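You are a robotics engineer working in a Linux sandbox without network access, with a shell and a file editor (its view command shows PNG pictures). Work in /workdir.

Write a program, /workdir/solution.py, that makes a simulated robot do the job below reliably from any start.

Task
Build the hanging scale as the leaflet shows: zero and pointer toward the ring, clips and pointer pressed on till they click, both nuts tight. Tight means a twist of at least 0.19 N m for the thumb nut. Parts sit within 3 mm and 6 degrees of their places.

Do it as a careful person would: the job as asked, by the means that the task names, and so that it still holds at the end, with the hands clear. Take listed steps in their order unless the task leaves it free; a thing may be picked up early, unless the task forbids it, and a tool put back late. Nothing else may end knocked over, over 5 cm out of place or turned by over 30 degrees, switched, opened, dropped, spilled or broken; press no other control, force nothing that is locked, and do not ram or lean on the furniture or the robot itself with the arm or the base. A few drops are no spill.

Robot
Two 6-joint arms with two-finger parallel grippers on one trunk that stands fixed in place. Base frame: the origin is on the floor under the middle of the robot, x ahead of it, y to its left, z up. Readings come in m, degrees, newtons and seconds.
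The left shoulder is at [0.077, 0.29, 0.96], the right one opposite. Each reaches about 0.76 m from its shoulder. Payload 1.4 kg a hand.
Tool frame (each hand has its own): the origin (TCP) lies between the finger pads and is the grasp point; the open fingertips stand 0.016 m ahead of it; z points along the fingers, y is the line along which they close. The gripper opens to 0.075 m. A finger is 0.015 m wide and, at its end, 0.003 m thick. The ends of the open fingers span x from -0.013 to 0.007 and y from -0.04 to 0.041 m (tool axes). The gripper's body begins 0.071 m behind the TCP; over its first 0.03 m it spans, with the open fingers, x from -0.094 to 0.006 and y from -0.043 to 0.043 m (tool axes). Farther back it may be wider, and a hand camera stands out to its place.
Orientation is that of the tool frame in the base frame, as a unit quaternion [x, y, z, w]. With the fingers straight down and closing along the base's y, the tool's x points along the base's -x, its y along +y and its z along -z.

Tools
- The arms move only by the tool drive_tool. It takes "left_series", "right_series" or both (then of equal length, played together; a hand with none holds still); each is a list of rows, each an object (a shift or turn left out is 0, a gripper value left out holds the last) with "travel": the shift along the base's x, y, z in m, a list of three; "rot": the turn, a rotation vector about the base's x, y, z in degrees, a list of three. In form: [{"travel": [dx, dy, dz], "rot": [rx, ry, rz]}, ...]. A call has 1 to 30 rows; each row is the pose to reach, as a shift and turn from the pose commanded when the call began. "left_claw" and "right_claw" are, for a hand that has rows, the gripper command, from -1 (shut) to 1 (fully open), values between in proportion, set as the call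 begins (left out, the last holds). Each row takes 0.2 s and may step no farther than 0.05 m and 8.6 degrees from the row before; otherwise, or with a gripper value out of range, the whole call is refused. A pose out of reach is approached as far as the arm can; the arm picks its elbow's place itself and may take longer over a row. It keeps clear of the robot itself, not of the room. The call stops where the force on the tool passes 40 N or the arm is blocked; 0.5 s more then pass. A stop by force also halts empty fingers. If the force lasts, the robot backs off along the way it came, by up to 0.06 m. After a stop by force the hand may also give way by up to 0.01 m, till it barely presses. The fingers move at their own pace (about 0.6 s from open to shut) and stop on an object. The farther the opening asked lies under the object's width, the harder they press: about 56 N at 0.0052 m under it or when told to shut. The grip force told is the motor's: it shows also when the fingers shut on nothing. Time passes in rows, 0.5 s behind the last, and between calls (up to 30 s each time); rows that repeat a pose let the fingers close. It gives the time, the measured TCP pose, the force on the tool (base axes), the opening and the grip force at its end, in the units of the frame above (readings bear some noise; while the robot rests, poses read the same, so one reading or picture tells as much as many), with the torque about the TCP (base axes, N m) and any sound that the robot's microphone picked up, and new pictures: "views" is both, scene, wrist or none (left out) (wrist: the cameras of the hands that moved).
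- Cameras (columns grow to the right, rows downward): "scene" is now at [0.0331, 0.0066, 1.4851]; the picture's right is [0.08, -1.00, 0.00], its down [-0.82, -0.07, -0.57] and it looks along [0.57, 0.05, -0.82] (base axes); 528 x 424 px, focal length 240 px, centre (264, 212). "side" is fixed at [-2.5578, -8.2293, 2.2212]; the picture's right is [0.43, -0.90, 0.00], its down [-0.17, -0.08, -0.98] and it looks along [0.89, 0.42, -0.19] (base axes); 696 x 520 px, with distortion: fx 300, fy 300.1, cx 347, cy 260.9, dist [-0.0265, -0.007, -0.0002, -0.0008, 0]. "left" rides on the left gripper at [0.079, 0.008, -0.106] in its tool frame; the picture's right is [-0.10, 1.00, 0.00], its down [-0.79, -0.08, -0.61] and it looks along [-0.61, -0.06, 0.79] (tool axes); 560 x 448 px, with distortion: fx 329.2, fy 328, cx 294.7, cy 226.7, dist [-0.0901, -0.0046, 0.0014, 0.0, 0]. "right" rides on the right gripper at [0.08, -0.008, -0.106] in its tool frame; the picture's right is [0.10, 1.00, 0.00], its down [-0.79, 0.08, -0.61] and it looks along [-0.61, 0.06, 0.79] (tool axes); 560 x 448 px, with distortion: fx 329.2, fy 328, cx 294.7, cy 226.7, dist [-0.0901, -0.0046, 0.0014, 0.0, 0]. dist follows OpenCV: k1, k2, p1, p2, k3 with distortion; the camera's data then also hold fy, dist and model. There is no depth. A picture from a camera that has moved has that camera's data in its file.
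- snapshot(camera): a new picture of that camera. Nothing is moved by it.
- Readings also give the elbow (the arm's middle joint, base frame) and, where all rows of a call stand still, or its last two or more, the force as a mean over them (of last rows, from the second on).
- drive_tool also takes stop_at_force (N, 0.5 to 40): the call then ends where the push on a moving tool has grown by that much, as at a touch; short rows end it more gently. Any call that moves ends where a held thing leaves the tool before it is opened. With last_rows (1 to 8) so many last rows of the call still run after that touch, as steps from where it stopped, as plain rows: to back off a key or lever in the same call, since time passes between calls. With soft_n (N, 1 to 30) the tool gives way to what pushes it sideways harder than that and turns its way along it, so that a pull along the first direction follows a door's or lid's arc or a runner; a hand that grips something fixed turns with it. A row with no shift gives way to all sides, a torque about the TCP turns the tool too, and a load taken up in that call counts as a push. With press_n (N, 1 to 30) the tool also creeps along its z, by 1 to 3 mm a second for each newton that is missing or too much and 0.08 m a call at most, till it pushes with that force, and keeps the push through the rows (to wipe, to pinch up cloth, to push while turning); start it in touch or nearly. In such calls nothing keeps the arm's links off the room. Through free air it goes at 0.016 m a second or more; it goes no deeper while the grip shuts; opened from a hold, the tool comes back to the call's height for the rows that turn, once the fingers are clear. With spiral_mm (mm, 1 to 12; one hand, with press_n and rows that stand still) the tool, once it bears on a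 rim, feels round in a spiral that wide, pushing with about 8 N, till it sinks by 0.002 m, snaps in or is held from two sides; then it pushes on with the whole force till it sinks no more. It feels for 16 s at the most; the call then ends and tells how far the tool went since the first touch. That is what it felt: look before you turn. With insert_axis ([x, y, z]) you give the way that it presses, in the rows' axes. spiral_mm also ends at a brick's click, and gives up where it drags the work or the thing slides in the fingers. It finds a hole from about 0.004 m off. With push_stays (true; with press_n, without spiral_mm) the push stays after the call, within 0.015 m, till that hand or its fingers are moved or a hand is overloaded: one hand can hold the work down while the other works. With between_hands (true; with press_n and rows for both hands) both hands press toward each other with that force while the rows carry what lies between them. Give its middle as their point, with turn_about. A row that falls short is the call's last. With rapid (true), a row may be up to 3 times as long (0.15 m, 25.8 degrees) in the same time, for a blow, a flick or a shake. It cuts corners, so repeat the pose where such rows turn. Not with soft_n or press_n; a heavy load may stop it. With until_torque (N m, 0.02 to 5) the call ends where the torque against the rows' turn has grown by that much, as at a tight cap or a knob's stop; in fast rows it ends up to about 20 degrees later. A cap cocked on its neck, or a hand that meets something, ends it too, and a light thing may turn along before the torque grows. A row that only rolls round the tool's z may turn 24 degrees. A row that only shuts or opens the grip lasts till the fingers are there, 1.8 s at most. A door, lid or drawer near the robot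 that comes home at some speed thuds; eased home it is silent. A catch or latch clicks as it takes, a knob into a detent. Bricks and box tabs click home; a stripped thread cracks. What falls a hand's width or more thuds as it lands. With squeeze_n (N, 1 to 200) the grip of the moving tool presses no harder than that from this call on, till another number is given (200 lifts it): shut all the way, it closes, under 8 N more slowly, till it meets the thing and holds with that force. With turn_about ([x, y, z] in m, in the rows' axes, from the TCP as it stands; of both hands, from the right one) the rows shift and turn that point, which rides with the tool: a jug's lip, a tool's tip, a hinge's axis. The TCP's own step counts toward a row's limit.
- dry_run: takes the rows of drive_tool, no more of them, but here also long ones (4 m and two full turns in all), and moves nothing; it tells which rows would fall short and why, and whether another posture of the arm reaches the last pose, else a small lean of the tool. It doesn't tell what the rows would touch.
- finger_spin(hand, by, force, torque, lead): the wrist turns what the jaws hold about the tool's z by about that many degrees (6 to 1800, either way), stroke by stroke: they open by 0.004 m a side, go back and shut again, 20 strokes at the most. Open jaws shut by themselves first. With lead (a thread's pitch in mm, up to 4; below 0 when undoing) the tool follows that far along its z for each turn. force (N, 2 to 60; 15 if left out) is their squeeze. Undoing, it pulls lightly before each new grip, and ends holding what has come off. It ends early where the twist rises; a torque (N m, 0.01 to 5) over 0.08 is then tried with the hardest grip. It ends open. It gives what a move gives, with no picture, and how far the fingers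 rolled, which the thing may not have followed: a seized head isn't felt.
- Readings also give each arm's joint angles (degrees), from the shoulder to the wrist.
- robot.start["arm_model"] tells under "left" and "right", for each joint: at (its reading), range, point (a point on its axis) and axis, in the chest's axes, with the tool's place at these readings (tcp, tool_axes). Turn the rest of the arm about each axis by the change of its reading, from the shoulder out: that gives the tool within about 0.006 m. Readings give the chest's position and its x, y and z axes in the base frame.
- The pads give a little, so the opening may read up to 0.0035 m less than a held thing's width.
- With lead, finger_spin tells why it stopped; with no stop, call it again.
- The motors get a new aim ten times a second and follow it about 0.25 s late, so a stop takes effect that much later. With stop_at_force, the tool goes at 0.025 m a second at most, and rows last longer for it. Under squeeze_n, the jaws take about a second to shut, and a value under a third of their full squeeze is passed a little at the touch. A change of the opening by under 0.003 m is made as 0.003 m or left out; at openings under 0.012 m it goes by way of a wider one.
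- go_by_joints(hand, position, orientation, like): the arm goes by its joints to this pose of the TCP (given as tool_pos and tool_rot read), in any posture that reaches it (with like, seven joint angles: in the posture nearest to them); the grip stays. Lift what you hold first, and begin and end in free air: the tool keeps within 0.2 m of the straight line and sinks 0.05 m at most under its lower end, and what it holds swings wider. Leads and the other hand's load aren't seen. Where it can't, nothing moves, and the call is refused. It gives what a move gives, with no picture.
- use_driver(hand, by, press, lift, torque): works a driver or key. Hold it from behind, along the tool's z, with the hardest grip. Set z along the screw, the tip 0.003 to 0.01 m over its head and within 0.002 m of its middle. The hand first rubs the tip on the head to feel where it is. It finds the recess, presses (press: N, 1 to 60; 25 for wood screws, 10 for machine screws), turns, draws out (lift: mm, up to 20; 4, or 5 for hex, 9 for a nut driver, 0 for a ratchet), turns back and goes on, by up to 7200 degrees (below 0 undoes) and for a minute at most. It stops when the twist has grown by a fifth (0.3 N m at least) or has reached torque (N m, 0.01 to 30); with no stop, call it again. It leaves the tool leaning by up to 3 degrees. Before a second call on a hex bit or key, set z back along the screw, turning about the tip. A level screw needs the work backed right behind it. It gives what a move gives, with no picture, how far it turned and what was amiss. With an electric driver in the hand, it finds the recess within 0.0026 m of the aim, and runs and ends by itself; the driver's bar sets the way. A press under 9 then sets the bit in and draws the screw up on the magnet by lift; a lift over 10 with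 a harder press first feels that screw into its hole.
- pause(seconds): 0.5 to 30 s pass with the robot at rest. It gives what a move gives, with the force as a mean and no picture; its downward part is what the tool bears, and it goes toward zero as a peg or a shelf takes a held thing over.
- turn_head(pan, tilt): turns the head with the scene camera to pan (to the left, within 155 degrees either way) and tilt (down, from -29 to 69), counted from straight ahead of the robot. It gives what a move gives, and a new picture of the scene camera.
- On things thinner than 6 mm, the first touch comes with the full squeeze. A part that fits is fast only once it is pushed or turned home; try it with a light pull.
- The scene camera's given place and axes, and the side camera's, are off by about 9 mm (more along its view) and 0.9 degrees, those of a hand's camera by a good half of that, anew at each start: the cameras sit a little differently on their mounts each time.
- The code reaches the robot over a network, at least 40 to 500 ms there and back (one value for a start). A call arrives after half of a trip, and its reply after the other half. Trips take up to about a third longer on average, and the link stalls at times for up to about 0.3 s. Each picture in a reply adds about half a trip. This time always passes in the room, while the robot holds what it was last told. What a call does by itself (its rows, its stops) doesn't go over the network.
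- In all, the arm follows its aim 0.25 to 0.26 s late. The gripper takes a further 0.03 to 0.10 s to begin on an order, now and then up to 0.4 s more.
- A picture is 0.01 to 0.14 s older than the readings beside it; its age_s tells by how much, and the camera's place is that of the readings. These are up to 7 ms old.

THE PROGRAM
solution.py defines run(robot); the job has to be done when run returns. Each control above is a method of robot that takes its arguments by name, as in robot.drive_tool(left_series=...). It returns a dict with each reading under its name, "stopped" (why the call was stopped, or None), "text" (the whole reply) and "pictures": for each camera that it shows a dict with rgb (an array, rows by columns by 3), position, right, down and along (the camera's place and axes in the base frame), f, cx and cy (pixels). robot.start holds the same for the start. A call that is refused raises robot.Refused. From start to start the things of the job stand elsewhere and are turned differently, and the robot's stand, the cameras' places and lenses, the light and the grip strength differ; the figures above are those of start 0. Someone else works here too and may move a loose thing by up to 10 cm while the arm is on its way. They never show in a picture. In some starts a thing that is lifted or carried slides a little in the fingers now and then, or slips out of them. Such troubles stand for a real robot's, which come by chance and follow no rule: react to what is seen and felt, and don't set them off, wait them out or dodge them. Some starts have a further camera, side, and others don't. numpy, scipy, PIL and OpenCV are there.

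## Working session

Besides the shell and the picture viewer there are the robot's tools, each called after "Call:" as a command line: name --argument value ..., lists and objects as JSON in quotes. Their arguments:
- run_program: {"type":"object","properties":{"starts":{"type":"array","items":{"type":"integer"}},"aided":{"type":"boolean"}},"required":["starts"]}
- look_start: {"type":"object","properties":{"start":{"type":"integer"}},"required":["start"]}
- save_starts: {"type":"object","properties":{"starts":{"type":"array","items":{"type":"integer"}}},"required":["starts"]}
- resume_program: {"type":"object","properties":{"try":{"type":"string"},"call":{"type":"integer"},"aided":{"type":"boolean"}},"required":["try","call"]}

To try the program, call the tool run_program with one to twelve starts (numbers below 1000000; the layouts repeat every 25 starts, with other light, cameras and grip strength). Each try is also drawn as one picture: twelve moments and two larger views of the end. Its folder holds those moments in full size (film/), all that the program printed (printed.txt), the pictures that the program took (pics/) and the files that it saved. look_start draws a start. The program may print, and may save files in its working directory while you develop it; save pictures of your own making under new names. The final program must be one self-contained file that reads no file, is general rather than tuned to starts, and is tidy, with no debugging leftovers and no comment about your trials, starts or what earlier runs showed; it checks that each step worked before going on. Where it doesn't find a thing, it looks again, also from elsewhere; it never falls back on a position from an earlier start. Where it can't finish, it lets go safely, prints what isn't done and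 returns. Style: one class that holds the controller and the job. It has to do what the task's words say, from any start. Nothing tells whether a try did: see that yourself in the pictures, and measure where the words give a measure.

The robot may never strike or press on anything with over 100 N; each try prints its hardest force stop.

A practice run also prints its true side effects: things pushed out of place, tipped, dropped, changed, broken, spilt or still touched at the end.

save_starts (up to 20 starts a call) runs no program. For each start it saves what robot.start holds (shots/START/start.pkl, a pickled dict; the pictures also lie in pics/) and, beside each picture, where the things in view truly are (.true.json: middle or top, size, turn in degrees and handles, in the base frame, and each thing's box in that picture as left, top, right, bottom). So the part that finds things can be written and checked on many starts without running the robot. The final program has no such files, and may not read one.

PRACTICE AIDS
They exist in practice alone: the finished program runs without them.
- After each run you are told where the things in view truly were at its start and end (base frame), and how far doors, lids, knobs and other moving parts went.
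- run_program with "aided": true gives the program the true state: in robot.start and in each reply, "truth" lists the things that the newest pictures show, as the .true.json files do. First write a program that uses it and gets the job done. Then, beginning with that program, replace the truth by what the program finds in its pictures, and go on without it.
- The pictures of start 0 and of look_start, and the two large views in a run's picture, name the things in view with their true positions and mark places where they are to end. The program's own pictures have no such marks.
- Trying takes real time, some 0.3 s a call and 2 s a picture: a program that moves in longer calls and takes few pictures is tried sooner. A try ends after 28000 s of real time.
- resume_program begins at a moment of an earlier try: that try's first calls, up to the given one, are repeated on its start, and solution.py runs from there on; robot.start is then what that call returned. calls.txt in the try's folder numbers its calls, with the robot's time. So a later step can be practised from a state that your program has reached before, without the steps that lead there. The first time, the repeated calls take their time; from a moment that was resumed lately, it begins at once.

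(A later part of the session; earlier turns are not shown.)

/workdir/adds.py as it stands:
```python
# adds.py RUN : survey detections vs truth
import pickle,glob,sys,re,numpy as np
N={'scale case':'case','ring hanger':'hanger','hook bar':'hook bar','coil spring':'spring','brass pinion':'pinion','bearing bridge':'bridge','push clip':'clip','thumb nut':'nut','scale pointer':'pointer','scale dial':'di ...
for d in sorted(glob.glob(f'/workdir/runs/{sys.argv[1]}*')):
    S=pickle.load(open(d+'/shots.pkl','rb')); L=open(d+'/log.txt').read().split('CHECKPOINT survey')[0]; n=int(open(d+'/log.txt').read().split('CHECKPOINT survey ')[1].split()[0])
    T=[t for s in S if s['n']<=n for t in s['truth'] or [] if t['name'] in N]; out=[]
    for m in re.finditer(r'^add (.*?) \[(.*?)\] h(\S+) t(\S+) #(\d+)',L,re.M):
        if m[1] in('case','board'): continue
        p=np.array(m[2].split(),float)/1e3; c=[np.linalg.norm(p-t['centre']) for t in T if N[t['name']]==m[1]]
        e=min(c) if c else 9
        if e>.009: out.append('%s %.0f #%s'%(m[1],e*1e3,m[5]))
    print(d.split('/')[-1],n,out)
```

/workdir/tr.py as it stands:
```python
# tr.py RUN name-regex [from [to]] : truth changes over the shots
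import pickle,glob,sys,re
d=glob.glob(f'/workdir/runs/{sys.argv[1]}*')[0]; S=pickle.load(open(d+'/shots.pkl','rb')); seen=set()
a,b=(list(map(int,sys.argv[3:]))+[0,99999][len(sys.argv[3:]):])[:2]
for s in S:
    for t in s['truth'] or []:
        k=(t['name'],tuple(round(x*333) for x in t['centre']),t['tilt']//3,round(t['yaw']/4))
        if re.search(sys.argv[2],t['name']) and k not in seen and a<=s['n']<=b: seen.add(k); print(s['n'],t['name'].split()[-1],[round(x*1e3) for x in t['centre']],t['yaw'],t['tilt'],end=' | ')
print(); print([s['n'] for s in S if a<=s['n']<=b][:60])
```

```bash
cd /workdir && cat src/p2.py src/p3.py
```

```text
# ---------------------------------------------------------------- the parts (mm; z up from their foot, y to the ring)

def crossbar():
    return [box(-41, 41, -5, 5, 0, 6, 'steel'), box(-9, 9, -9, 9, 0, 6.5, 'steel'), hole(0, 0, 6.5, 3.2),
            tube(-34, 0, 6, 15.5, 2, 'steel'), tube(34, 0, 6, 15.5, 2, 'steel')]


def both_sides(make):
    return make(-1) + make(1)


SHAPES = {
    'case': [tube(0, 0, 0, 4.1, 85.3, 'blue'), tube(0, 0, 4.1, 23.2, 2.1, 'steel'),
             tube(0, 0, 4.1, 45.8, 85.3, 'blue', 81.7, (-84.5, 85.4)), tube(0, 0, 4.1, 45.8, 85.3, 'blue', 81.7, (94.6, 264.5)),
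             tube(0, 52, 4.1, 16.2, 2.5, 'steel'), tube(0, -48, 4.1, 16.2, 2.5, 'steel')] + both_sides(lambda k: [
                 box(k * 84, k * 118, -12.3, 12.3, 39.6, 45.2, 'blue'), tube(k * 106, 0, 45.2, 64.4, 2.9, 'steel'),
                 tube(k * 58, 0, 4.1, 22, 5.7, 'steel'), tube(k * 58, 0, 22, 34.4, 2.9, 'steel'),
                 tube(k * 53.9, 53.9, 4.1, 41.8, 3.3, 'blue'), tube(k * 53.9, -53.9, 4.1, 41.8, 3.3, 'blue')]),
    'hook bar': crossbar() + [box(-4, 4, -52, 0, 0, 6, 'steel'), box(9.8, 16, 0, 69, 0, 6, 'steel'), box(8, 9.9, 9, 69, 0, 6, 'steel', False),
                              tube(0, -74, 1.2, 4.4, 17.4, 'steel', 11.7, (-135, 90))],
    'hanger': crossbar() + [box(-4, 4, 0, 51, 0, 6, 'steel'), tube(0, 68.1, 1, 6, 18.8, 'steel', 12)],
    'spring': [tube(0, 6.5, -33.7, 33.7, 6.55, 'black', lying=True)] + both_sides(
        lambda k: [tube(0, k * 50, 6.3, 6.5, 6.1, 'black', 4)]),
    'pinion': [tube(0, 0, 0, 10, 7.5, 'brass'), tube(0, 0, 10, 52.8, 5.7, 'brass'), tube(0, 0, 52.8, 60, 2.8, 'brass')],
    'bridge': [box(-68, 68, -10, 10, 0, 5.5, 'zinc'), hole(0, 0, 5.5, 6.26), hole(-58, 0, 5.5, 3.1), hole(58, 0, 5.5, 3.1)],
    'clip': [tube(0, 0, 1, 10, 7.8, 'black'), tube(0, 0, 10, 11.8, 6.5, 'black'), tube(0, 0, 0, 1, 7.2, 'black'), hole(0, 0, 0, 3)],
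    'dial': [tube(0, 0, 0, 2, 80.5, 'paper'), tube(0, 0, 1.98, 2.02, 78, 'red', 75.3), tube(0, 0, 2, 10.4, 13.5, 'black', 6.8),
             prism([(0, 61.5), (6.2, 76), (-6.2, 76)], 1.98, 2.02, 'red')],
    'pointer': [tube(0, 0, 0, 11.3, 7.8, 'red'), prism([(-3.6, 6), (3.6, 6), (0.8, 67), (-0.8, 67)], 0, 1.7, 'red'),
                prism([(-3.7, -6), (3.7, -6), (6.1, -24.9), (-6.1, -24.9)], 0, 1.7, 'red')],
    'cover': [tube(0, 0, 0, 26.4, 86.3, 'blue', 78), tube(0, 0, 26.4, 30, 83.3, 'blue', 76.8), tube(0, 0, 27.4, 27.5, 76.8, 'glass')]
    + both_sides(lambda k: [box(k * 84, k * 119, -12.2, 12.2, 0, 9.6, 'blue'), hole(k * 106, 0, 9.6, 3.35)]),
    'nut': [tube(0, 0, 0, 21, 5.7, 'brass'), tube(0, 0, 21, 33, 12.7, 'brass'), hole(0, 0, 0, 3.3)],
    'cradle': [box(-129, 129, -80, 80, 0, 18, 'wood')] + both_sides(lambda k: [
        tube(k * x, j * y, 18, z, 6, 'wood') for j in (-1, 1) for x, y, z in ((65, 65, 41), (101, 19, 62))]),
    'board': [box(-130, 130, -55, 55, 0, 8, 'wood'), box(-4, 4, 8, 48, 8, 17, 'wood'), box(-89, -81, 8, 48, 8, 17, 'wood'),
              tube(50, -27, 8, 18, 2, 'steel'), tube(105, -27, 8, 18, 2, 'steel')],
}
SITE = [tube(0, 0, 0, 50, 105, 'blue'), box(-135, 135, -25, 25, 0, 70, 'blue'), box(-25, 25, -150, 150, 0, 20, 'blue')]
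POINTS = {kind: corners(solids) for kind, solids in SHAPES.items()}
MIDDLE = {kind: (p.min(0) + p.max(0)) / 2 for kind, p in POINTS.items()}
KIT = {'board': 1, 'pinion': 1, 'cover': 1, 'dial': 1, 'hook bar': 1, 'hanger': 1, 'bridge': 1, 'spring': 2, 'pointer': 1,
       'nut': 2, 'clip': 2}
CRADLE, RIM = 18 * MM, 76 * MM  # the heights of the cradle, and of the cover's rim in the case
ROUND = ('pinion', 'clip', 'nut')
TWO_WAYS = ('spring', 'bridge', 'cover')

# Where each part sits in the case.
SEATS = {kind: [frame(np.array(p) * MM) for p in places] for kind, places in {
    'hook bar': [(0, -48, 4)], 'hanger': [(0, 52, 4)], 'spring': [(-34, 2, 6), (34, 2, 6)],
    'pinion': [(0, 0, 4)], 'bridge': [(0, 0, 22)], 'clip': [(-58, 0, 28), (58, 0, 28)], 'dial': [(0, 0, 42)],
    'pointer': [(0, 0, 58)], 'cover': [(0, 0, 46)], 'nut': [(-106, 0, 61.3), (106, 0, 61.3)]}.items()}
# The heights in the case at which a part's foot meets what it goes over.
GATES = {'hook bar': [17.5], 'hanger': [17.5], 'spring': [15], 'pinion': [24], 'bridge': [57, 35.5], 'clip': [35.5],
         'dial': [57], 'pointer': [64], 'cover': [65.5], 'nut': [66]}
ORDER = [(kind, i) for kind, seats in SEATS.items() for i in range(len(seats))]

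# Where each part can be pinched: x, y, z, heading of the closing line, width, reach of the tips past that point, cost.
BAR = [(x, 0, 3.5, 90, 10, 2.5, abs(x) / 20) for x in (-25, -21, -17, 17, 21, 25)]
PINCHES = {
    'case': [(83.5 * np.cos(a * DEG), 83.5 * np.sin(a * DEG), 37, a, 3.7, 12, 0)
             for q in range(0, 360, 90) for a in (q + 22, q + 29, q + 62, q + 72)],
    'hook bar': BAR + [(12.4, y, 3.5, 0, 7.5, 2.5, np.hypot(y, 12) / 20) for y in (18, 26, 40, 58)]
    + [(0, -y, 3.5, 0, 8, 2.5, y / 20) for y in (18, 23, 45)],
    'hanger': BAR + [(0, y, 3.5, 0, 8, 2.5, y / 20) for y in (18, 42)] + [(0, 68, 3.5, a, 37.5, 2.5, 3.5) for a in (-45, 0, 45)],
    'spring': [(0, y, 6.5, 0, 13, 4.5, abs(y) / 20) for y in (-22, 0, 22)],
    'pinion': [(0, 0, 42, 0, 11.4, 9, 0)],
    'bridge': [(x, 0, 3.2, 90, 20, 2.2, abs(x) / 25) for x in (-50, -20, 0, 20, 50)],
    'clip': [(0, 0, 5.6, 0, 15.2, 4, 0), (0, 0, 6.7, 0, 15.2, 2.5, 0.5), (0, 0, 4.5, 0, 15.2, 2.5, 0.7)],
    'dial': [(0, 0, 6.8, a, 26, 3.3, 1.5 * (abs(a - 90) > 45)) for a in np.arange(22.5, 180, 45)],
    'pointer': [(0, 0, 6.8, a, 15.6, 3.6, abs(a) / 90) for a in range(-90, 90, 15)],
    'cover': [(x, 0, 5, 90, 24.4, 4, 0) for x in (-111, -104, 104, 111)],
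    'nut': [(0, 0, 27, 0, 25.4, 6, 0)],
}
# Where else a fingertip can press on a part to draw it nearer.
HANDLES = {kind: [(r * np.cos(a), r * np.sin(a), 0) for a in np.radians(np.arange(0, 360, 20))] for kind, r in (('dial', 62), ('cover', 64))}


def middle(kind, T):
    return carry(T, MIDDLE[kind])


def flesh(solids):
    """Points that fill solids, some 7 mm apart."""
    p = np.vstack([(b + u * (b[:, None] - b)).reshape(-1, 3) for s in solids for b in s['blocks']
                   for u in np.linspace(0, 0.5, 2 + int(np.ptp(b, axis=0).max() / 0.016))])
    return p[np.unique(np.rint(p / 0.007), axis=0, return_index=True)[1]]


FLESH = {kind: flesh(SHAPES[kind]) for kind in PINCHES}


def footprint(kind, T):
    """Points that cover a part as seen from above."""
    p = carry(T, FLESH[kind])[:, :2]
    return p[np.unique(np.rint(p / 0.007), axis=0, return_index=True)[1]]


def trailed(kind, T, handle, step):
    """The pose of a part after a point of it is drawn along the bench by a short step."""
    p = carry(T, FLESH[kind]) - handle
    angle = -np.cross(p.mean(0), step)[2] / (p[:, :2] ** 2).sum(1).mean()
    return frame(handle + step) @ turn('z', np.degrees(angle)) @ frame(-handle) @ T


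def alike(kind, T):
    """The poses of a part that can't be told from T. A round part on its side has its x axis level."""
    if kind in TWO_WAYS:
        return T @ turn('z', [0, 180])
    if kind not in ROUND:
        return T[None]
    if abs(T[2, 2]) > 0.94:
        return T @ turn('z', np.arange(0, 360, 15))
    return T @ turn('z', np.degrees(np.arctan2(-T[2, 0], T[2, 1])) + np.array([0, 180]))



def rests(kind, step):
    """The ways a part can lie on a level top, with its middle over the origin; headings go by so many degrees."""
    turns = turn('z', np.arange(0, 180 if kind in TWO_WAYS + ('case', 'board') else 360, step))
    poses = np.array([np.eye(4), turn('x', 180), *turns @ turn('x', 90)]) if kind in ROUND else turns
    poses = poses @ frame(-MIDDLE[kind])
    poses[:, 2, 3] -= (poses[:, 2, :3] @ POINTS[kind].T).min(1) + poses[:, 2, 3]
    return poses


# ---------------------------------------------------------------- finding parts by their colour and outline

HUES = {'bench': (0, 0), 'blue': (-0.19, 0.59), 'grey': (0.33, 0.22), 'wood': (0.68, -0.15), 'brass': (0.72, -0.9), 'red': (1.4, 0.1)}
GREYS = {'black': (-9, 0.1), 'steel': (-9, 0.9), 'zinc': (0.1, 9), 'paper': (0.2, 9)}  # brightness beside the bench's


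def coloured(view, material):
    """The pixels of a view that may be of a material. Colours are judged against the green of the bench."""
    if 'hue' not in view:
        L = np.log(cv2.GaussianBlur(view['rgb'].astype(np.float32), (0, 0), 0.8) + 6)
        green = L[(L[..., 1] - L[..., 0] > 0.17) & (L[..., 1] - L[..., 2] > 0.03)]
        L -= np.median(green, 0) if len(green) > 2000 else np.median(L) + np.array([0.1, 0.45, 0.25])
        chroma, light = L[..., ::2] - L[..., 1:2], L.mean(2)
        apart = np.array([length(chroma - np.float32(h)) for h in HUES.values()])
        apart[0] = 2 * apart[0] + (light < -0.9)
        view.update(hue=np.uint8(apart.argmin(0)), light=np.int8(30 * light.clip(-4, 4)))
    low, high = 30 * np.array(GREYS.get(material, (-9, 9)))
    return (view['hue'] == list(HUES).index('grey' if material in GREYS else material)) & (view['light'] > low) & (view['light'] < high)


def stencil(view, kind, T):
    """A part's outline, to score a picture by: positive on its main colour, negative just around. Also its corner's pixel."""
    blocks = [(b, 1 + (s['material'] != SHAPES[kind][0]['material'])) for s in SHAPES[kind] for b in s['blocks']]
    uv = project(view, carry(T, POINTS[kind])).clip(-200, 800)
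    corner = uv.min(0).astype(int) - 8
    mask, outlines = np.zeros((uv.max(0) - corner).astype(int)[::-1] + 9, np.uint8), np.int32(np.rint((uv - corner) * 8))
    for (block, value), end in zip(blocks, np.cumsum([len(b) for b, _ in blocks])):
        cv2.fillConvexPoly(mask, cv2.convexHull(outlines[end - len(block):end]), value, shift=3)
    main, around = mask == 1, (cv2.dilate(mask, disc(6)) > 0) & (cv2.dilate(mask, disc(1)) == 0)
    return np.float32(main / max(main.sum(), 1) - around / around.sum()) / 2, corner


def match(view, signs, kind, T, reach):
    """How well a part's outline matches the signs (+1: its colour, -1: another) within reach px; and the pixel of its middle."""
    weights, corner = stencil(view, kind, T)
    size = np.array(weights.shape[::-1]) + 2 * reach
    window = cv2.warpAffine(signs, np.c_[np.eye(2), reach - corner], tuple(size), flags=cv2.INTER_NEAREST)
    _, score, _, at = cv2.minMaxLoc(cv2.matchTemplate(window, weights, cv2.TM_CCORR))
    return score, project(view, carry(T, MIDDLE[kind])) + at - reach


def find_zero(view, T):
    """A dial's pose with its y axis on the red zero mark; None if that doesn't show."""
    a = np.radians(np.arange(360))
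    p = carry(T, np.stack([np.c_[-r * np.sin(a), r * np.cos(a), 0 * a + 0.002] for r in (0.067, 0.069, 0.071)]))
    rgb = np.log(sample(view['rgb'], project(view, p)) + 6.0)
    red = np.where(inside(view, p), 2 * rgb[..., 0] - rgb[..., 1] - rgb[..., 2], 0).min(0)
    red = sum(np.roll(red, k) for k in range(-2, 3)) / 5
    return T @ turn('z', red.argmax()) if red.max() > max(np.percentile(red, 90), 0) + 0.5 else None


def find_ears(view, T):
    """A cover's pose with its x axis on the ears; None if neither shows."""
    points = np.array([(k * x, j * y, 8) for k in (1, -1) for j in (1, -1) for x in (94, 100, 112, 116) for y in (7, 10, 16, 19)]) * MM
    poses = T @ turn('z', np.arange(-90, 90, 0.5))
    p = np.array([carry(pose, points) for pose in poses])
    blue = sample(np.float32(coloured(view, 'blue')), project(view, p)) - 0.5
    score = (blue * inside(view, p)) @ np.sign(0.013 - np.abs(points[:, 1]))
    return poses[cv2.GaussianBlur(score, (0, 0), 3).argmax()] if score.max() > 7 else None


HEADINGS = {'dial': find_zero, 'cover': find_ears}

# ---------------------------------------------------------------- the arm and its gripper

SHOULDER, UPPER, FORE, WRIST = 0.02, 0.264, 0.2523, 0.074
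WRIST_CENTRE = np.array([-0.0437, 0, -0.1665])
BULK = np.array([(x, k * y, z) for x, y, z in ((105, 23, -115), (-97, 47, -54), (-95, 60, -200), (0, 40, 16)) for k in (1, -1)]) * MM
TIP = np.array([0.0013, 0, 0.016])
FINGER = np.array([(16, -4, 2.9), (7.3, -12.9, 4.3), (-9.6, -24.3, 7.2), (-52, -53, 24.6)])  # z, back edge, thickness
DOWN = turn('y', 180)
UP = np.array([0, 0, 1.0])


def arm_angles(root, T):
    """For tool poses: the arm's heading, the pitch of its three links, the wrist's swing and roll; and its stretch."""
    X, Z = T[..., :3, 0], T[..., :3, 2]
    W = T[..., :3, 3] + T[..., :3, :3] @ WRIST_CENTRE - root
    out = unit(W * (1, 1, 0))
    side = np.cross(UP, out)
    pitch = np.arctan2(Z[..., 2], (Z * out).sum(-1))
    cos, sin = np.cos(pitch), np.sin(pitch)
    axis = out * sin[..., None] - UP * cos[..., None]
    roll = np.arctan2((np.cross(axis, X) * Z).sum(-1), (axis * X).sum(-1))
    r, h = np.hypot(W[..., 0], W[..., 1]) - SHOULDER - WRIST * cos, W[..., 2] - WRIST * sin
    stretch, slope = np.hypot(r, h), np.arctan2(h, r)
    upper = slope + np.arccos(np.clip((stretch ** 2 + UPPER ** 2 - FORE ** 2) / (2 * stretch * UPPER), -1, 1))
    fore = slope - np.arccos(np.clip((stretch ** 2 + FORE ** 2 - UPPER ** 2) / (2 * stretch * FORE), -1, 1))
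    swing = np.arcsin(np.clip((Z * side).sum(-1), -1, 1))
    return np.stack([np.arctan2(W[..., 1], W[..., 0]), upper, fore, pitch, swing, roll], -1), stretch


def arm_pose(root, q):
    cos, sin = np.cos(q)[..., None], np.sin(q)[..., None]
    out = cos[..., 0, :] * (1, 0, 0) + sin[..., 0, :] * (0, 1, 0)
    upper, fore, link = [out * cos[..., k, :] + UP * sin[..., k, :] for k in (1, 2, 3)]
    side = np.cross(UP, out)
    Z, axis = link * cos[..., 4, :] + side * sin[..., 4, :], np.cross(side, link)
    X = axis * cos[..., 5, :] + np.cross(Z, axis) * sin[..., 5, :]
    R = np.stack([X, np.cross(Z, X), Z], -1)
    return frame(root + SHOULDER * out + UPPER * upper + FORE * fore + WRIST * link - R @ WRIST_CENTRE, R)


def slant(T, way):
    """The angle between a direction in a tool's frame and straight down."""
    return np.degrees(np.arccos(np.clip(-T[..., 2, :3] @ way, -1, 1)))


def finger_solids(hand, opening):
    half, k = opening / MM / 2, 1 if hand == 'left' else -1
    solids = both_sides(lambda k: [
        hull([(x, k * (half + y), z) for z, back, thick in FINGER[i:i + 2] for x in (6.6, back) for y in (0.2, thick)], 'hand')
        for i in range(3)] + [box(-70, 7, k * half, k * (half + 25), -64, -52, 'hand', False)])
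    return solids + [box(-40, 8, k * (half + 25), k * (half - 38), -75, -62, 'hand', False),
                     box(-60, 3, -45, 45, -100, -72, 'hand', False)]


def crate(x0, x1, y0, y1, z0, z1, step):
    """Points on the faces of a box."""
    axes = [np.linspace(a, b, int(np.ceil(abs(b - a) / step)) + 1) for a, b in ((x0, x1), (y0, y1), (z0, z1))]
    p = np.stack(np.meshgrid(*axes), -1).reshape(-1, 3)
    return p[(p[:, :2] == (x0, y0)).any(1) | (p[:, :2] == (x1, y1)).any(1) | (z0 != z1) & ((p[:, 2] == z0) | (p[:, 2] == z1))]


def gripper_points(opening):
    """Points on the fingers, and with some margin on the gripper's body, its camera and the wrist."""
    half, parts = opening / MM / 2, []
    for z in (16, 12, 7, 1, -5, -11, -18, -25, -33, -42, -52):
        back, thick = [np.interp(-z, -FINGER[:, 0], FINGER[:, k]) for k in (1, 2)]
        parts += [crate(back, 6.7, k * half, k * (half + thick), z, z, 5.5 if z > -20 else 8) for k in (1, -1)]
    wide = max(47, half + 29)
    camera = carry(frame((79, 0, -106)) @ turn('y', -37.6), crate(-14, 14, -23, 23, 2, -27, 14))
    parts += [crate(-97, 10, -wide, wide, -54, -100, 16), camera, crate(10, 62, -8, 8, -100, -100, 14), crate(-95, 8, -60, 60, -135, -200, 40)]
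    return np.vstack(parts) * MM


# ---------------------------------------------------------------- heights over the bench

CELL, MAP_CORNER, MAP_SIZE = 1.5 * MM, np.array([-0.2, -0.95]), (900, 1270)


def disc(radius):
    return cv2.getStructuringElement(cv2.MORPH_ELLIPSE, (2 * radius + 1,) * 2)


def height_map(bodies, floor):
    H = np.full(MAP_SIZE, floor, np.float32)
    for block in sorted((carry(T, b) for solids, T in bodies for s in solids for b in s['blocks']), key=lambda b: b[:, 2].max()):
        outline = cv2.convexHull(np.rint((block[:, :2] - MAP_CORNER)[:, ::-1] / CELL * 8).astype(np.int32))
        cv2.fillConvexPoly(H, outline, float(max(block[:, 2].max(), floor)), shift=3)
    return H


def cells(xy):
    ij = ((xy - MAP_CORNER.astype(xy.dtype)) / xy.dtype.type(CELL) + 0.5).astype(np.int32)
    return np.clip(ij[..., 0], 0, MAP_SIZE[0] - 1), np.clip(ij[..., 1], 0, MAP_SIZE[1] - 1)


def clearance(H, poses, points):
    """For each pose, the least height of its points over a height map."""
    out, points = np.empty(len(poses)), np.c_[points, np.ones(len(points))].astype(np.float32)
    for i in range(0, len(poses), 500):
        p = points @ np.swapaxes(poses[i:i + 500, :3], 1, 2).astype(np.float32)
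        out[i:i + 500] = (p[..., 2] - H[cells(p[..., :2])]).min(1)
    return out


def make_grasps(kind):
    """The tool poses, in a part's frame, that pinch it without touching it elsewhere; with their widths and costs."""
    tumbles = kind in ('clip', 'nut')
    pitches = np.arange(-180, 180, 7.5) if tumbles else np.r_[-37.5:46:7.5, 50]
    place = frame((0.5, 0, 0))
    own = height_map([(SHAPES[kind], place)], 0)
    tools, widths, costs = [], [], []
    for x, y, z, line, width, depth, cost in PINCHES[kind]:
        for way in (-90,) if kind in ROUND else (-90, 90):
            G = frame(np.array((x, y, z)) * MM) @ turn('z', line + way) @ turn('y', -pitches) @ DOWN @ frame(UP * depth * MM - TIP)
            if not tumbles:
                sunk = (z - depth) * MM - (G @ (0.0067, 0, 0.016, 1))[:, 2].clip(max=(G @ (-0.004, 0, 0.016, 1))[:, 2])
                G[:, 2, 3] += np.maximum(sunk, 0) * (z < 10)
            if kind == 'case':
                G = G @ frame((0.004, 0, 0))
            for spare, shift in () if kind in ROUND else ((8, 0),) if kind == 'case' else ((4, -1.5), (4, 1.5), (11, 0)):
                G = G[clearance(own, place @ G, gripper_points((width + spare) * MM) + (shift * MM, 0, 0)) > 0.3 * MM]
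            tools.append(G)
            widths += [width * MM] * len(G)
            costs += list(cost + 2.5 * (inv(G)[:, 0, 3] < -0.012) * (kind not in ('case', 'cover')))
    return dict(tool=np.vstack(tools), width=np.array(widths), cost=np.array(costs, float))
```

```bash
cd /workdir && python lg.py 037_start104 'put pinion' 'seek pin' -v | cut -c1-200; python lg.py 037_start105 'CHECKPOINT survey' | cut -c1-330 | head -24; python lg.py 037_start105 'CHECKPOINT survey' | grep Error; grep CHECKPOINT runs/037_start106/log.txt | cut -c11-; grep -c . runs/037_start106/log.txt; grep -E "^Trying|Error" runs/037_start106/log.txt
```

```text
== 037_start104

> put pinion [call 247]
 see #249 l pinion 0.67 50 [9.6 6.3 1.7 9.9 -13.3 -0.3]*
 lower left 1.1 Fz 5.0
 grip w 28.8
 see #255 l pinion 0.22 11 [-9.8 1.3 0 -0 -0 0 ]
> seek pinion [call 255]
== 037_start105

CHECKPOINT survey 59 t=159
> move_case [call 59]
> work_spot [call 59]
<spot [450.2 -251.7 740.3] h-75.0 t0.0
<route 9.9 right 66 tilt 7 from [447.8 -313.1 741 ] h-87.8 t0.8 to [411.3 -443.8 740.3] h-90.0 t0.0 cpu 0.3
> take hanger [call 59]; lower left -1.7 Fz 4.6; grip w 7.1;< take True
> put hanger [call 71]; lower left -1.9 Fz 7.5; grip w 24.8
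<route 6.3 right 30 tilt 15 from [522.4 -197.1 740.5] h83.3 t0.1 to [426.2 12.3 740.4] h180.0 t0.0 cpu 0.2
> take spring [call 79]; lower left -2.8 Fz 7.8; grip w 11.7;< take True
> put spring [call 90]; lower left -1.3 Fz 5.9; grip w 29.8
<route 2.1 right 166 tilt 37 from [628.6 0.7 758.3] h-89.9 t0.0 to None cpu 0.0
> take case [call 98]; lower left 4.2 Fz 2.1; grip w 14.8
> seek case [call 108]
> seek_case [call 108];< take False
<route 2.2 right 183 tilt 37 from [630.2 -1.6 758.1] h-89.9 t0.2 to None cpu 0.0
> take case [call 110]; lower left 1.9 Fz 2.2; grip w 4.1;< take True
> put case [call 121]; lower left -0.6 Fz 1.1; grip w 21.9
CHECKPOINT put 144 t=308
> fit_part hook bar 0 [call 144]
<route inf left 0 tilt 15 from [739.6 -242.7 740.2] h-111.7 t0.3 to None cpu 0.0
> draw_near hook bar [call 144]; call 148 {5} r [727 -231.9 757.7] F [-6.9 -1.3 5.5] w 0.0 41.9 ; call 149 {5} r [655.6 -328.1 744.6] F [7.9 6.7 4.8] w 0.0 42.5 
> seek hook bar [call 151]
RuntimeError: the hook bar could not be picked up
RuntimeError: the hook bar could not be picked up
TypeError: catching classes that do not inherit from BaseException is not allowed
 survey 69 t=153
 put  213 t=380
 insert ('hook bar', 0) 265 t=447
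 insert ('hanger', 0) 389 t=583
 insert ('spring', 0) 433 t=627
 insert ('spring', 1) 459 t=662
 insert ('pinion', 0) 485 t=689
 insert ('bridge', 0) 520 t=730
 insert ('clip', 0) 566 t=781
 insert ('clip', 1) 1134 t=1482
 insert ('dial', 0) 1205 t=1559
 straighten ('pointer', 0) 1328 t=1728
 insert ('cover', 0) 1458 t=1884
 insert ('nut', 0) 1700 t=2096
 tighten  1938 t=2474
1999
Trying again: the arm met something on its way, or lost its load.
Trying again: the clip does not go on.
Trying again: the clip does not go on.
Trying again: the pointer does not click.
Trying again: the nut does not go on.
    raise RuntimeError(f'the {kind} is out of reach')
RuntimeError: the nut is out of reach
    raise RuntimeError(f'the {kind} is out of reach')
RuntimeError: the nut is out of reach
    except (RuntimeError, Mishap, self.robot.Refused) as trouble:
TypeError: catching classes that do not inherit from BaseException is not allowed
```

```bash
cd /workdir && python lg.py 037_start105 'seek hook bar .call 151' | cut -c1-330 | head -14; python tr.py 037_start105 'hook|case' 144 200;  python lg.py 037_start106 'fit_part hanger' 'CHECK' | cut -c1-1500 | head -12; python lg.py 037_start106 'fit_part clip 1' 'Trying' | cut -c1-2500 | head -12
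```

```text
== 037_start105

> seek hook bar [call 151]
add hook bar [737.3 -236.5 747.6] h-112.2 t0.3 #155
<route inf left 0 tilt 15 from [747.7 -240.6 740.2] h-112.2 t0.3 to None cpu 0.0
> draw_near hook bar [call 155]; call 160 {5} r [729 -232.8 758.1] F [-7.3 0.8 7.1] w 0.0 42.7 ; call 161 {5} r [657.8 -329.3 744.5] F [7.6 6.9 5.4] w 0.0 42.2 
> seek hook bar [call 163]
add hook bar [739.3 -233.9 748.7] h-112.2 t0.6 #167
<route inf left 0 tilt 15 from [749.6 -238.2 741 ] h-112.2 t0.6 to None cpu 0.0
> draw_near hook bar [call 167]; call 172 {5} r [731.6 -233.3 757.6] F [-6.2 -0.7 5.2] w 0.0 42.0 ; call 173 {5} r [660.5 -329.4 743.9] F [8.3 8.1 6.1] w 0.0 42.0 
> seek hook bar [call 175]
add hook bar [739.1 -236 748.2] h-112.3 t0.7 #179
<route inf left 0 tilt 15 from [749.5 -240.3 740.6] h-112.3 t0.7 to None cpu 0.0
> draw_near hook bar [call 179]; call 184 {5} r [730.3 -234 758 ] F [-1.3 -0.4 5.2] w 0.0 42.4 ; call 185 {5} r [659.2 -330.4 744 ] F [7.7 6.7 5.1] w 0.0 42.1 
144 bar [732, -233, 748] -112.0 0 | 144 case [452, -248, 773] -74.0 0 | 165 bar [736, -234, 748] -112.0 0 | 189 bar [736, -236, 748] -112.0 0 | 
[144, 146, 153, 155, 157, 165, 167, 169, 177, 179, 181, 189, 191, 198, 200]
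== 037_start106

> fit_part hanger 0 [call 265]
<route 9.7 right 96 tilt 7 from [590.5 -188.3 739.1] h121.8 t0.2 to None cpu 0.4
> take hanger [call 265]
> seek hanger [call 267]
add hanger [503.7 -246.4 747.5] h121.5 t0.7 #269;< take False
<route 8.3 right 34 tilt 15 from [536.8 -226 739.4] h121.5 t0.7 to None cpu 0.4
> take hanger [call 269]; lower left -2.6 Fz 3.4; grip w 8.8;< take True
> insert hanger [call 280]; offset #311 [-0.3 -0.3 19.3 0.4 -0.4 -0.2] true [0.2 -0.2 20 0 1 ]; call 312 {4} r [489.8 48.2 772.5] F [2.5 1 7.1] w 8.8 57.7 ; offset #313 [1.1 -0.2 13 0.5 -0.8 -0.2] true [2.4 -0.4 13 0 2 ]; offset #333 [2.1 0.3 13.7 0.1 -0.9 0.3] true [2.4 -0.4 13 0 2 ]; call 337 {4} r [489.7 48 772.5] F [5.1 4 7.6] w 8.8 58.1 ; offset #338 [1.6 0.3 13.6 0.2 -1.1 0.1] true [2.4 -0.4 13 0 3 ]; call 339 {7, 'spiral_mm': 3} r [490.3 43.4 771.5] F [6.1 6 9.1] w 8.8 57.6 the right tool went since the first touch: [0.0001, 0.0002, 0.0001]; offset #340 [1.4 0.5 13.1 -0.3 0.1 0.5] true [1.5 0.1 13 0 2 ]; offset #361 [2 0.1 16.5 0.5 -1.1 -0.4] true [1.7 -0.8 16 0 3 ]; call 364 {4} r [492.1 48.2 771.9] F [5.8 5.3 7.2] w 8.8 57.7 ; offset #365 [-2.5 -0.7 13.1 -0.1 0.7 0 ] true [-2.1 -0.6 13 1 2 ]; offset #382 [-0.2 0.4 16.7 -0 -0.9 0.3] true [-0.4 0.2 16 1 3 ]; call 383 {4} r [490.5 45.8 771.9] F [0.8 0.5 6.3] w 8.8 58.0 ; offset #384 [1.7 0.6 13.9 0.1 -1.1 0.2] true [2 0.6 13 1 4 ]; STOP 385 stopped in row 5 (right hand): it sank and bears again, or is held from two sides; the commanded pose is now the measured one; call 385 {7, 'spiral_mm': 3} r [488.5 45.4 760.8] F [-10.4 -9.1 0.8] w 8.8 57.8 the right tool went since the first touch: [0.0001, 0.0003, -0.0118] | stopped in row 5 (right hand): it sank and bears again, or is held from two sides; the; offset #386 [0.8 0.9 1.7 -0.7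 1.4 0.8] true [-0.3 0.7 1 1 1 ];< insert None; grip w 20.1
RELEASE hanger #389 est [0.1 0.2 0.8] true [-0.3 0.7 0 1 0 ]
CHECKPOINT insert ('hanger', 0) 389 t=583
== 037_start106

> fit_part clip 1 [call 566]
<route 21.3 left 139 tilt 38 from [472.1 325.5 759.1] h-63.4 t180.0 to [469.1 -128.8 746.9] h60.0 t90.0 cpu 0.8
> take clip [call 566]; lower left 1.4 Fz 2.5; grip w 15.0;< take True
> put clip [call 578]; lower left -2.3 Fz 3.6; grip w 32.6
<route 13.1 right 36 tilt 0 from [468 -130.2 746.9] h59.9 t90.0 to [426.2 -293.9 746.9] h0.0 t90.0 cpu 0.8
> take clip [call 589]; lower left -2.3 Fz 0.4; grip w 15.0;< take True
> put clip [call 600]; lower left -1.7 Fz 8.7; grip w 32.6
<route 9.1 right 79 tilt 38 from [423.1 -293.3 746.9] h-0.6 t90.0 to [426.2 -83.7 739.1] h75.0 t0.0 cpu 0.7
> take clip [call 608]; lower left -0.5 Fz 3.8; grip w 14.6;< take True
> put clip [call 618]; lower left -2.4 Fz 5.8; grip w 32.6
```

```bash
cd /workdir && python lg.py 037_start106 'put clip .call 618' 'Trying' | cut -c1-1300 | head -6;  python lg.py 037_start106 'fit_part pointer' 'CHECK' | cut -c1-1200 | head -12; python lg.py 037_start106 'fit_part nut 0' | cut -c1-420 | grep -v "^ *File" | head -40
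```

```text
== 037_start106

> put clip [call 618]; lower left -2.4 Fz 5.8; grip w 32.6
<route 0.6 left 23 tilt 8 from [420.8 -81.3 739.1] h150.0 t0.0 to None cpu 0.0
> take clip [call 628]; lower left 1.1 Fz 1.4; grip w 15.0;< take True
> insert clip [call 641]; offset #659 [0.1 0 11.1 -0.2 0.1 -0.3] true [0.2 -0.2 10 -0 180 ]; call 660 {4} l [400 56.4 792.2] F [-3.4 2.6 7.9] w 15.0 58.0 ; offset #661 [0.3 -0.7 8.5 -0.3 -0.2 -0.2] true [1.1 -0.7 8 -0 180 ]; offset #679 [0 -0.4 10.8 0.3 0.3 0.2] true [1.1 -0.7 11 -0 180 ]; call 680 {4} l [398.9 53.7 792.4] F [3.5 -0.8 6.8] w 15.0 57.7 ; offset #681 [0.2 0.5 7.5 0.7 0.3 0.1] true [1.5 0.2 8 -0 179 ]; call 682 {7, 'spiral_mm': 3} l [400.6 56.3 792 ] F [-4.5 3.1 9.1] w 15.0 57.6 the left tool went since the first touch: [0.0, 0.0001, 0.0]; offset #683 [0.7 0.4 7.9 0.8 -1.9 -0.5] true [0.7 0.6 8 -0 178 ]; offset #697 [0.5 0.2 11.4 -0.6 0.7 0.2] true [0.7 0.6 12 -0 179 ]; call 698 {4} l [399.1 53.4 792.4] F [1.4 -1.3 6.7] w 15.0 57.9 ; offset #699 [0.2 0.9 7.3 -0.4 0.6 0.3] true [0.7 0.6 8 -0 179 ]; offset #718 [0.3 -0.1 11.5 -0.3 0.2 -0.1] true [0.8 -0.6 12 -0 180 ]; call 719 {4} l [398.3 54.3 792.5] F [0.7 1.5 6.6] w 15.0 58.3 ; offset #720 [-0 -0.5 7.3 -0.3 0.3 -0.1] true [0.2 -0.2 8 -0 180 ]; call 721 {7, 'spiral_mm': 3} l [400.2 57 791.6] F [-5.3 2.1 8.1] w 15.0 57.6 the left tool went since the first touch: [-0.0001, 0.0, 0.0]; offset #722 [0.6 -0.5 7.7 0.4 -1.9 -0.1] true [1.1 -0.7 8 -0 178 ]; offset #742 [2 -2.2 9.7 -0.6 0.9 0.5] true [2.7 -2.4 10 -0 179 ]; ca
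== 037_start106

> fit_part pointer 0 [call 1205]
<route 3.1 right 145 tilt 22 from [470.1 -360.3 739.2] h-143.6 t0.4 to None cpu 0.0
> take pointer [call 1205]; lower left 0.5 Fz 3.7; grip w 15.0;< take True
> insert pointer [call 1216]; offset #1227 [0.1 -0.6 10.4 0.1 -0.2 -0.4] true [0.9 -0.9 12 0 3 ]; call 1228 {4} r [450.2 79.9 814.2] F [-0.4 -1 6.5] w 15.0 57.7 ; offset #1229 [-1.4 -0.8 -2.5 -0.6 0.9 -0.3] true [-0.5 -1.3 -1 0 4 ];< insert None; call 1230 {14} r [449.1 80.8 810.6] F [-3.6 -8.8 14.8] w 15.0 58.3 ; call 1231 {22} r [449.2 84.8 808.5] F [0.1 -10 22.3] w 15.0 58.2 ; call 1232 {30} r [449.1 93.8 804 ] F [-1.2 -11.3 29.2] w 15.0 58.5 ; call 1233 {30} r [447.6 93.7 799.3] F [-1.9 -13.6 29.5] w 15.0 58.4 ; call 1234 {3} r [450.7 93.7 811.3] F [4.9 0.7 7.7] w 15.0 58.5 
Trying again: the pointer does not click.
> empty_hands [call 1234]
> put pointer [call 1236]; lower left -1.7 Fz 4.0; grip w 32.6
> seek_case [call 1245]
> fit_part pointer 0 [call 1248]
<route 4.0 right 237 tilt 15 from [449.5 -393.6 739.3] h-0.4 t0.4 to None cpu 0.0
== 037_start106

> fit_part nut 0 [call 1458]
<route 14.6 left 39 tilt 28 from [461.1 236.8 759 ] h8.5 t84.1 to [458.5 526 751.8] h-150.0 t90.0 cpu 0.4
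<route 7.4 left 19 tilt 52 from [434.4 -242.4 751.8] h1.1 t90.0 to None cpu 0.4
> take nut [call 1458]; lower left -0.8 Fz 0.3; grip w 24.1;< take True
> gauge nut [call 1470]; offset #1483 [-0.9 -0.7 7.3 -0.3 0.3 0.3] true [-2.9 -3.2 3.5 -0 11 ]; call 1484 {3} l [522.4 136.9 853.4] F [1.2 1.8 4.7] w 24.1 58.2 ; offset #1485 [-0.3 0.6 4.1 0.2 0 0.1] true [-2.5 -2.3 0.5 -0 10 ]
> insert nut [call 1487]; offset #1500 [-0.4 -0.3 7.2 -0.2 0.6 0.1] true [-1.5 -2.1 5.2 -0 11 ]; call 1501 {4} l [549.7 150 843.3] F [1.7 1.3 6.1] w 24.1 57.9 ; offset #1502 [0.5 1.7 7.4 1 0.3 0.5] true [-1.4 0.1 5.2 -0 9 ]; offset #1520 [-0.4 0.3 8 -0.2 1.1 -0.3] true [-2.4 -1.7 5.2 -0 11 ]; call 1522 {4} l [548.7 148 839.9] F [1.1 0.8 6.9] w 24.1 57.9 ; offset #1523 [2.6 4.2 4 0.5 0.3 -0.4] true [0.4 1.4 2.2 -0 9 ]
Trying again: the nut does not go on.
> empty_hands [call 1643]
> put nut [call 1645]; lower left -0.7 Fz 4.6; grip w 42.2
> seek_case [call 1653]
> fit_part nut 0 [call 1656]
<route 13.7 left 39 tilt 28 from [461.1 236.8 759 ] h8.5 t84.1 to [418 -69.5 751.8] h30.0 t90.0 cpu 0.5
<route 0.6 left 22 tilt 15 from [591.7 231.2 739.1] h-165.0 t0.0 to None cpu 0.0
> take nut [call 1656]; lower left 0.0 Fz 0.6; grip w 24.1;< take True
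> gauge nut [call 1667]; offset #1671 [0.1 0.8 6.3 -0.1 0.7 -1 ] true [0.1 0.4 5.5 -0 2 ]; call 1672 {3} l [515.1 139 850.5] F [3.5 1.5 4.8] w 24.1 57.6 ; offset #1673 [-0.3 1.4 0.3 -0.1 0.1 -1 ] true [0.1 0.4 0.5 -0 2 ]
> insert nut [call 1675]; offset #1695 [-0.1 0.5 8.5 -0.4 -0.3 -0.3] true [-0.8 0.7 10.2 -0 2 ]; call 1696 {4} l [541.3 154.5 836.4] F [-5 2.6 5.5] w 24.1 58.1 ; offset #1697 [0.9 0.8 -0.9 0.3 -0.3 0.1] true [-0.3 -0.3 0.2 -0 0 ];< insert None; grip w 42.2
RELEASE nut #1700 est [0.5 0.2 -0 ] true [-0.3 -0.3 0.2 -0 0 ]
CHECKPOINT insert ('nut', 0) 1700 t=2096
> tighten 0 [call 1700]; grip w 24.5; call 1707 {'until_torque': 0.2} l [554.2 157.3 833.8] F [-11.7 2.9 -0.1] w 24.5 58.0 ; grip w 24.1; call 1712 {'until_torque': 0.2} l [554 156.9 834.4] F [-10 5 1.6] w 24.1 57.3 ; grip w 24.1; call 1717 {'until_torque': 0.2} l [551.9 155.6 836.8] F [-9 5.3 1.6] w 24.1 58.3 ; grip w 24.5; call 1722 {'until_torque': 0.2} l [552 155.4 836.5] F [-5.3 4.1 0.8] w 24.5 57.9 ; grip w 24.
RELEASE nut #1938 est [-0.4 1.5 0 ] true [0.5 1.1 0 -0 0 ]
CHECKPOINT tighten 1938 t=2474
> fit_part nut 1 [call 1938]
<route 14.0 left 41 tilt 43 from [461.1 236.8 759 ] h8.5 t84.1 to [418 -141.5 751.8] h30.0 t90.0 cpu 0.4
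> take nut [call 1938]
> seek nut [call 1941]
add nut [530 168.3 748.8] h41.9 t89.0 #2027;< take False
<route inf left 0 tilt 90 from [518.8 180.4 808.4] h42.9 t90.0 to None cpu 0.0
> draw_near nut [call 2027]
Traceback (most recent call last):; File "solution.py", line 1931, in _persist; File "solution.py", line 1798, in persist; File "solution.py", line 1756, in fit_part; File "solution.py", line 1571, in fetch; File "solution.py", line 1550, in draw_near
RuntimeError: the nut is out of reach

Traceback (most recent call last):; File "solution.py", line 1809, in build; File "solution.py", line 1931, in _persist; File "solution.py", line 1798, in persist; File "solution.py", line 1756, in fit_part; File "solution.py", line 1571, in fetch; File "solution.py", line 1550, in draw_near
RuntimeError: the nut is out of reach

During handling of the above exception, another exception occurred:

Traceback (most recent call last):; File "solution.py", line 1895, in run; File "solution.py", line 1937, in experiment; File "solution.py", line 1814, in build
TypeError: catching classes that do not inherit from BaseException is not allowed
```

```bash
cd /workdir
python tr.py 037_start106 nut 1458 1500; python ov.py 037_start102 3 400 288:pinion:90 293:pinion:90 295:pinion:90 && cp v/a.png v/b1.png && python ov.py 037_start106 3 400 1464:nut:90 1470:nut:90 1483:nut:90; python - <<'E'
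import cv2,numpy as np
cv2.imwrite('/workdir/v/a.png',np.vstack([cv2.imread('/workdir/v/b1.png'),cv2.imread('/workdir/v/a.png')]))
E
```

```text
1458 nut [524, 168, 753] 39.0 90 | 1458 nut [435, -228, 753] 1.0 90 | 1470 nut [433, -229, 782] 1.0 90 | 1473 nut [515, 137, 839] 134.0 1 | 1477 nut [519, 133, 833] 134.0 1 | 1481 nut [516, 137, 833] 132.0 11 | 1483 nut [518, 137, 836] 132.0 11 | 1485 nut [518, 136, 833] 132.0 10 | 1489 nut [536, 146, 835] 132.0 11 | 1491 nut [540, 147, 830] 132.0 11 | 1493 nut [541, 148, 826] 132.0 11 | 1500 nut [540, 148, 823] 132.0 11 | 
[1458, 1460, 1463, 1470, 1473, 1477, 1481, 1483, 1485, 1489, 1491, 1493, 1497, 1500]Traceback (most recent call last):
  File "/workdir/ov.py", line 13, in <module>
    a=a.split(':'); v=shot(run,int(a[0])); s=blank(); s.mount={v['hand']:v['mount']}
                      ~~~~^^^^^^^^^^^^^^^
  File "/workdir/ov.py", line 5, in shot
    d=glob.glob(f'/workdir/runs/{run}*')[0]; S=pickle.load(open(d+'/shots.pkl','rb')); m=[x for x in S if x['n']==n][0]
                                                                                         ~~~~~~~~~~~~~~~~~~~~~~~~~~~^^^
IndexError: list index out of range
```

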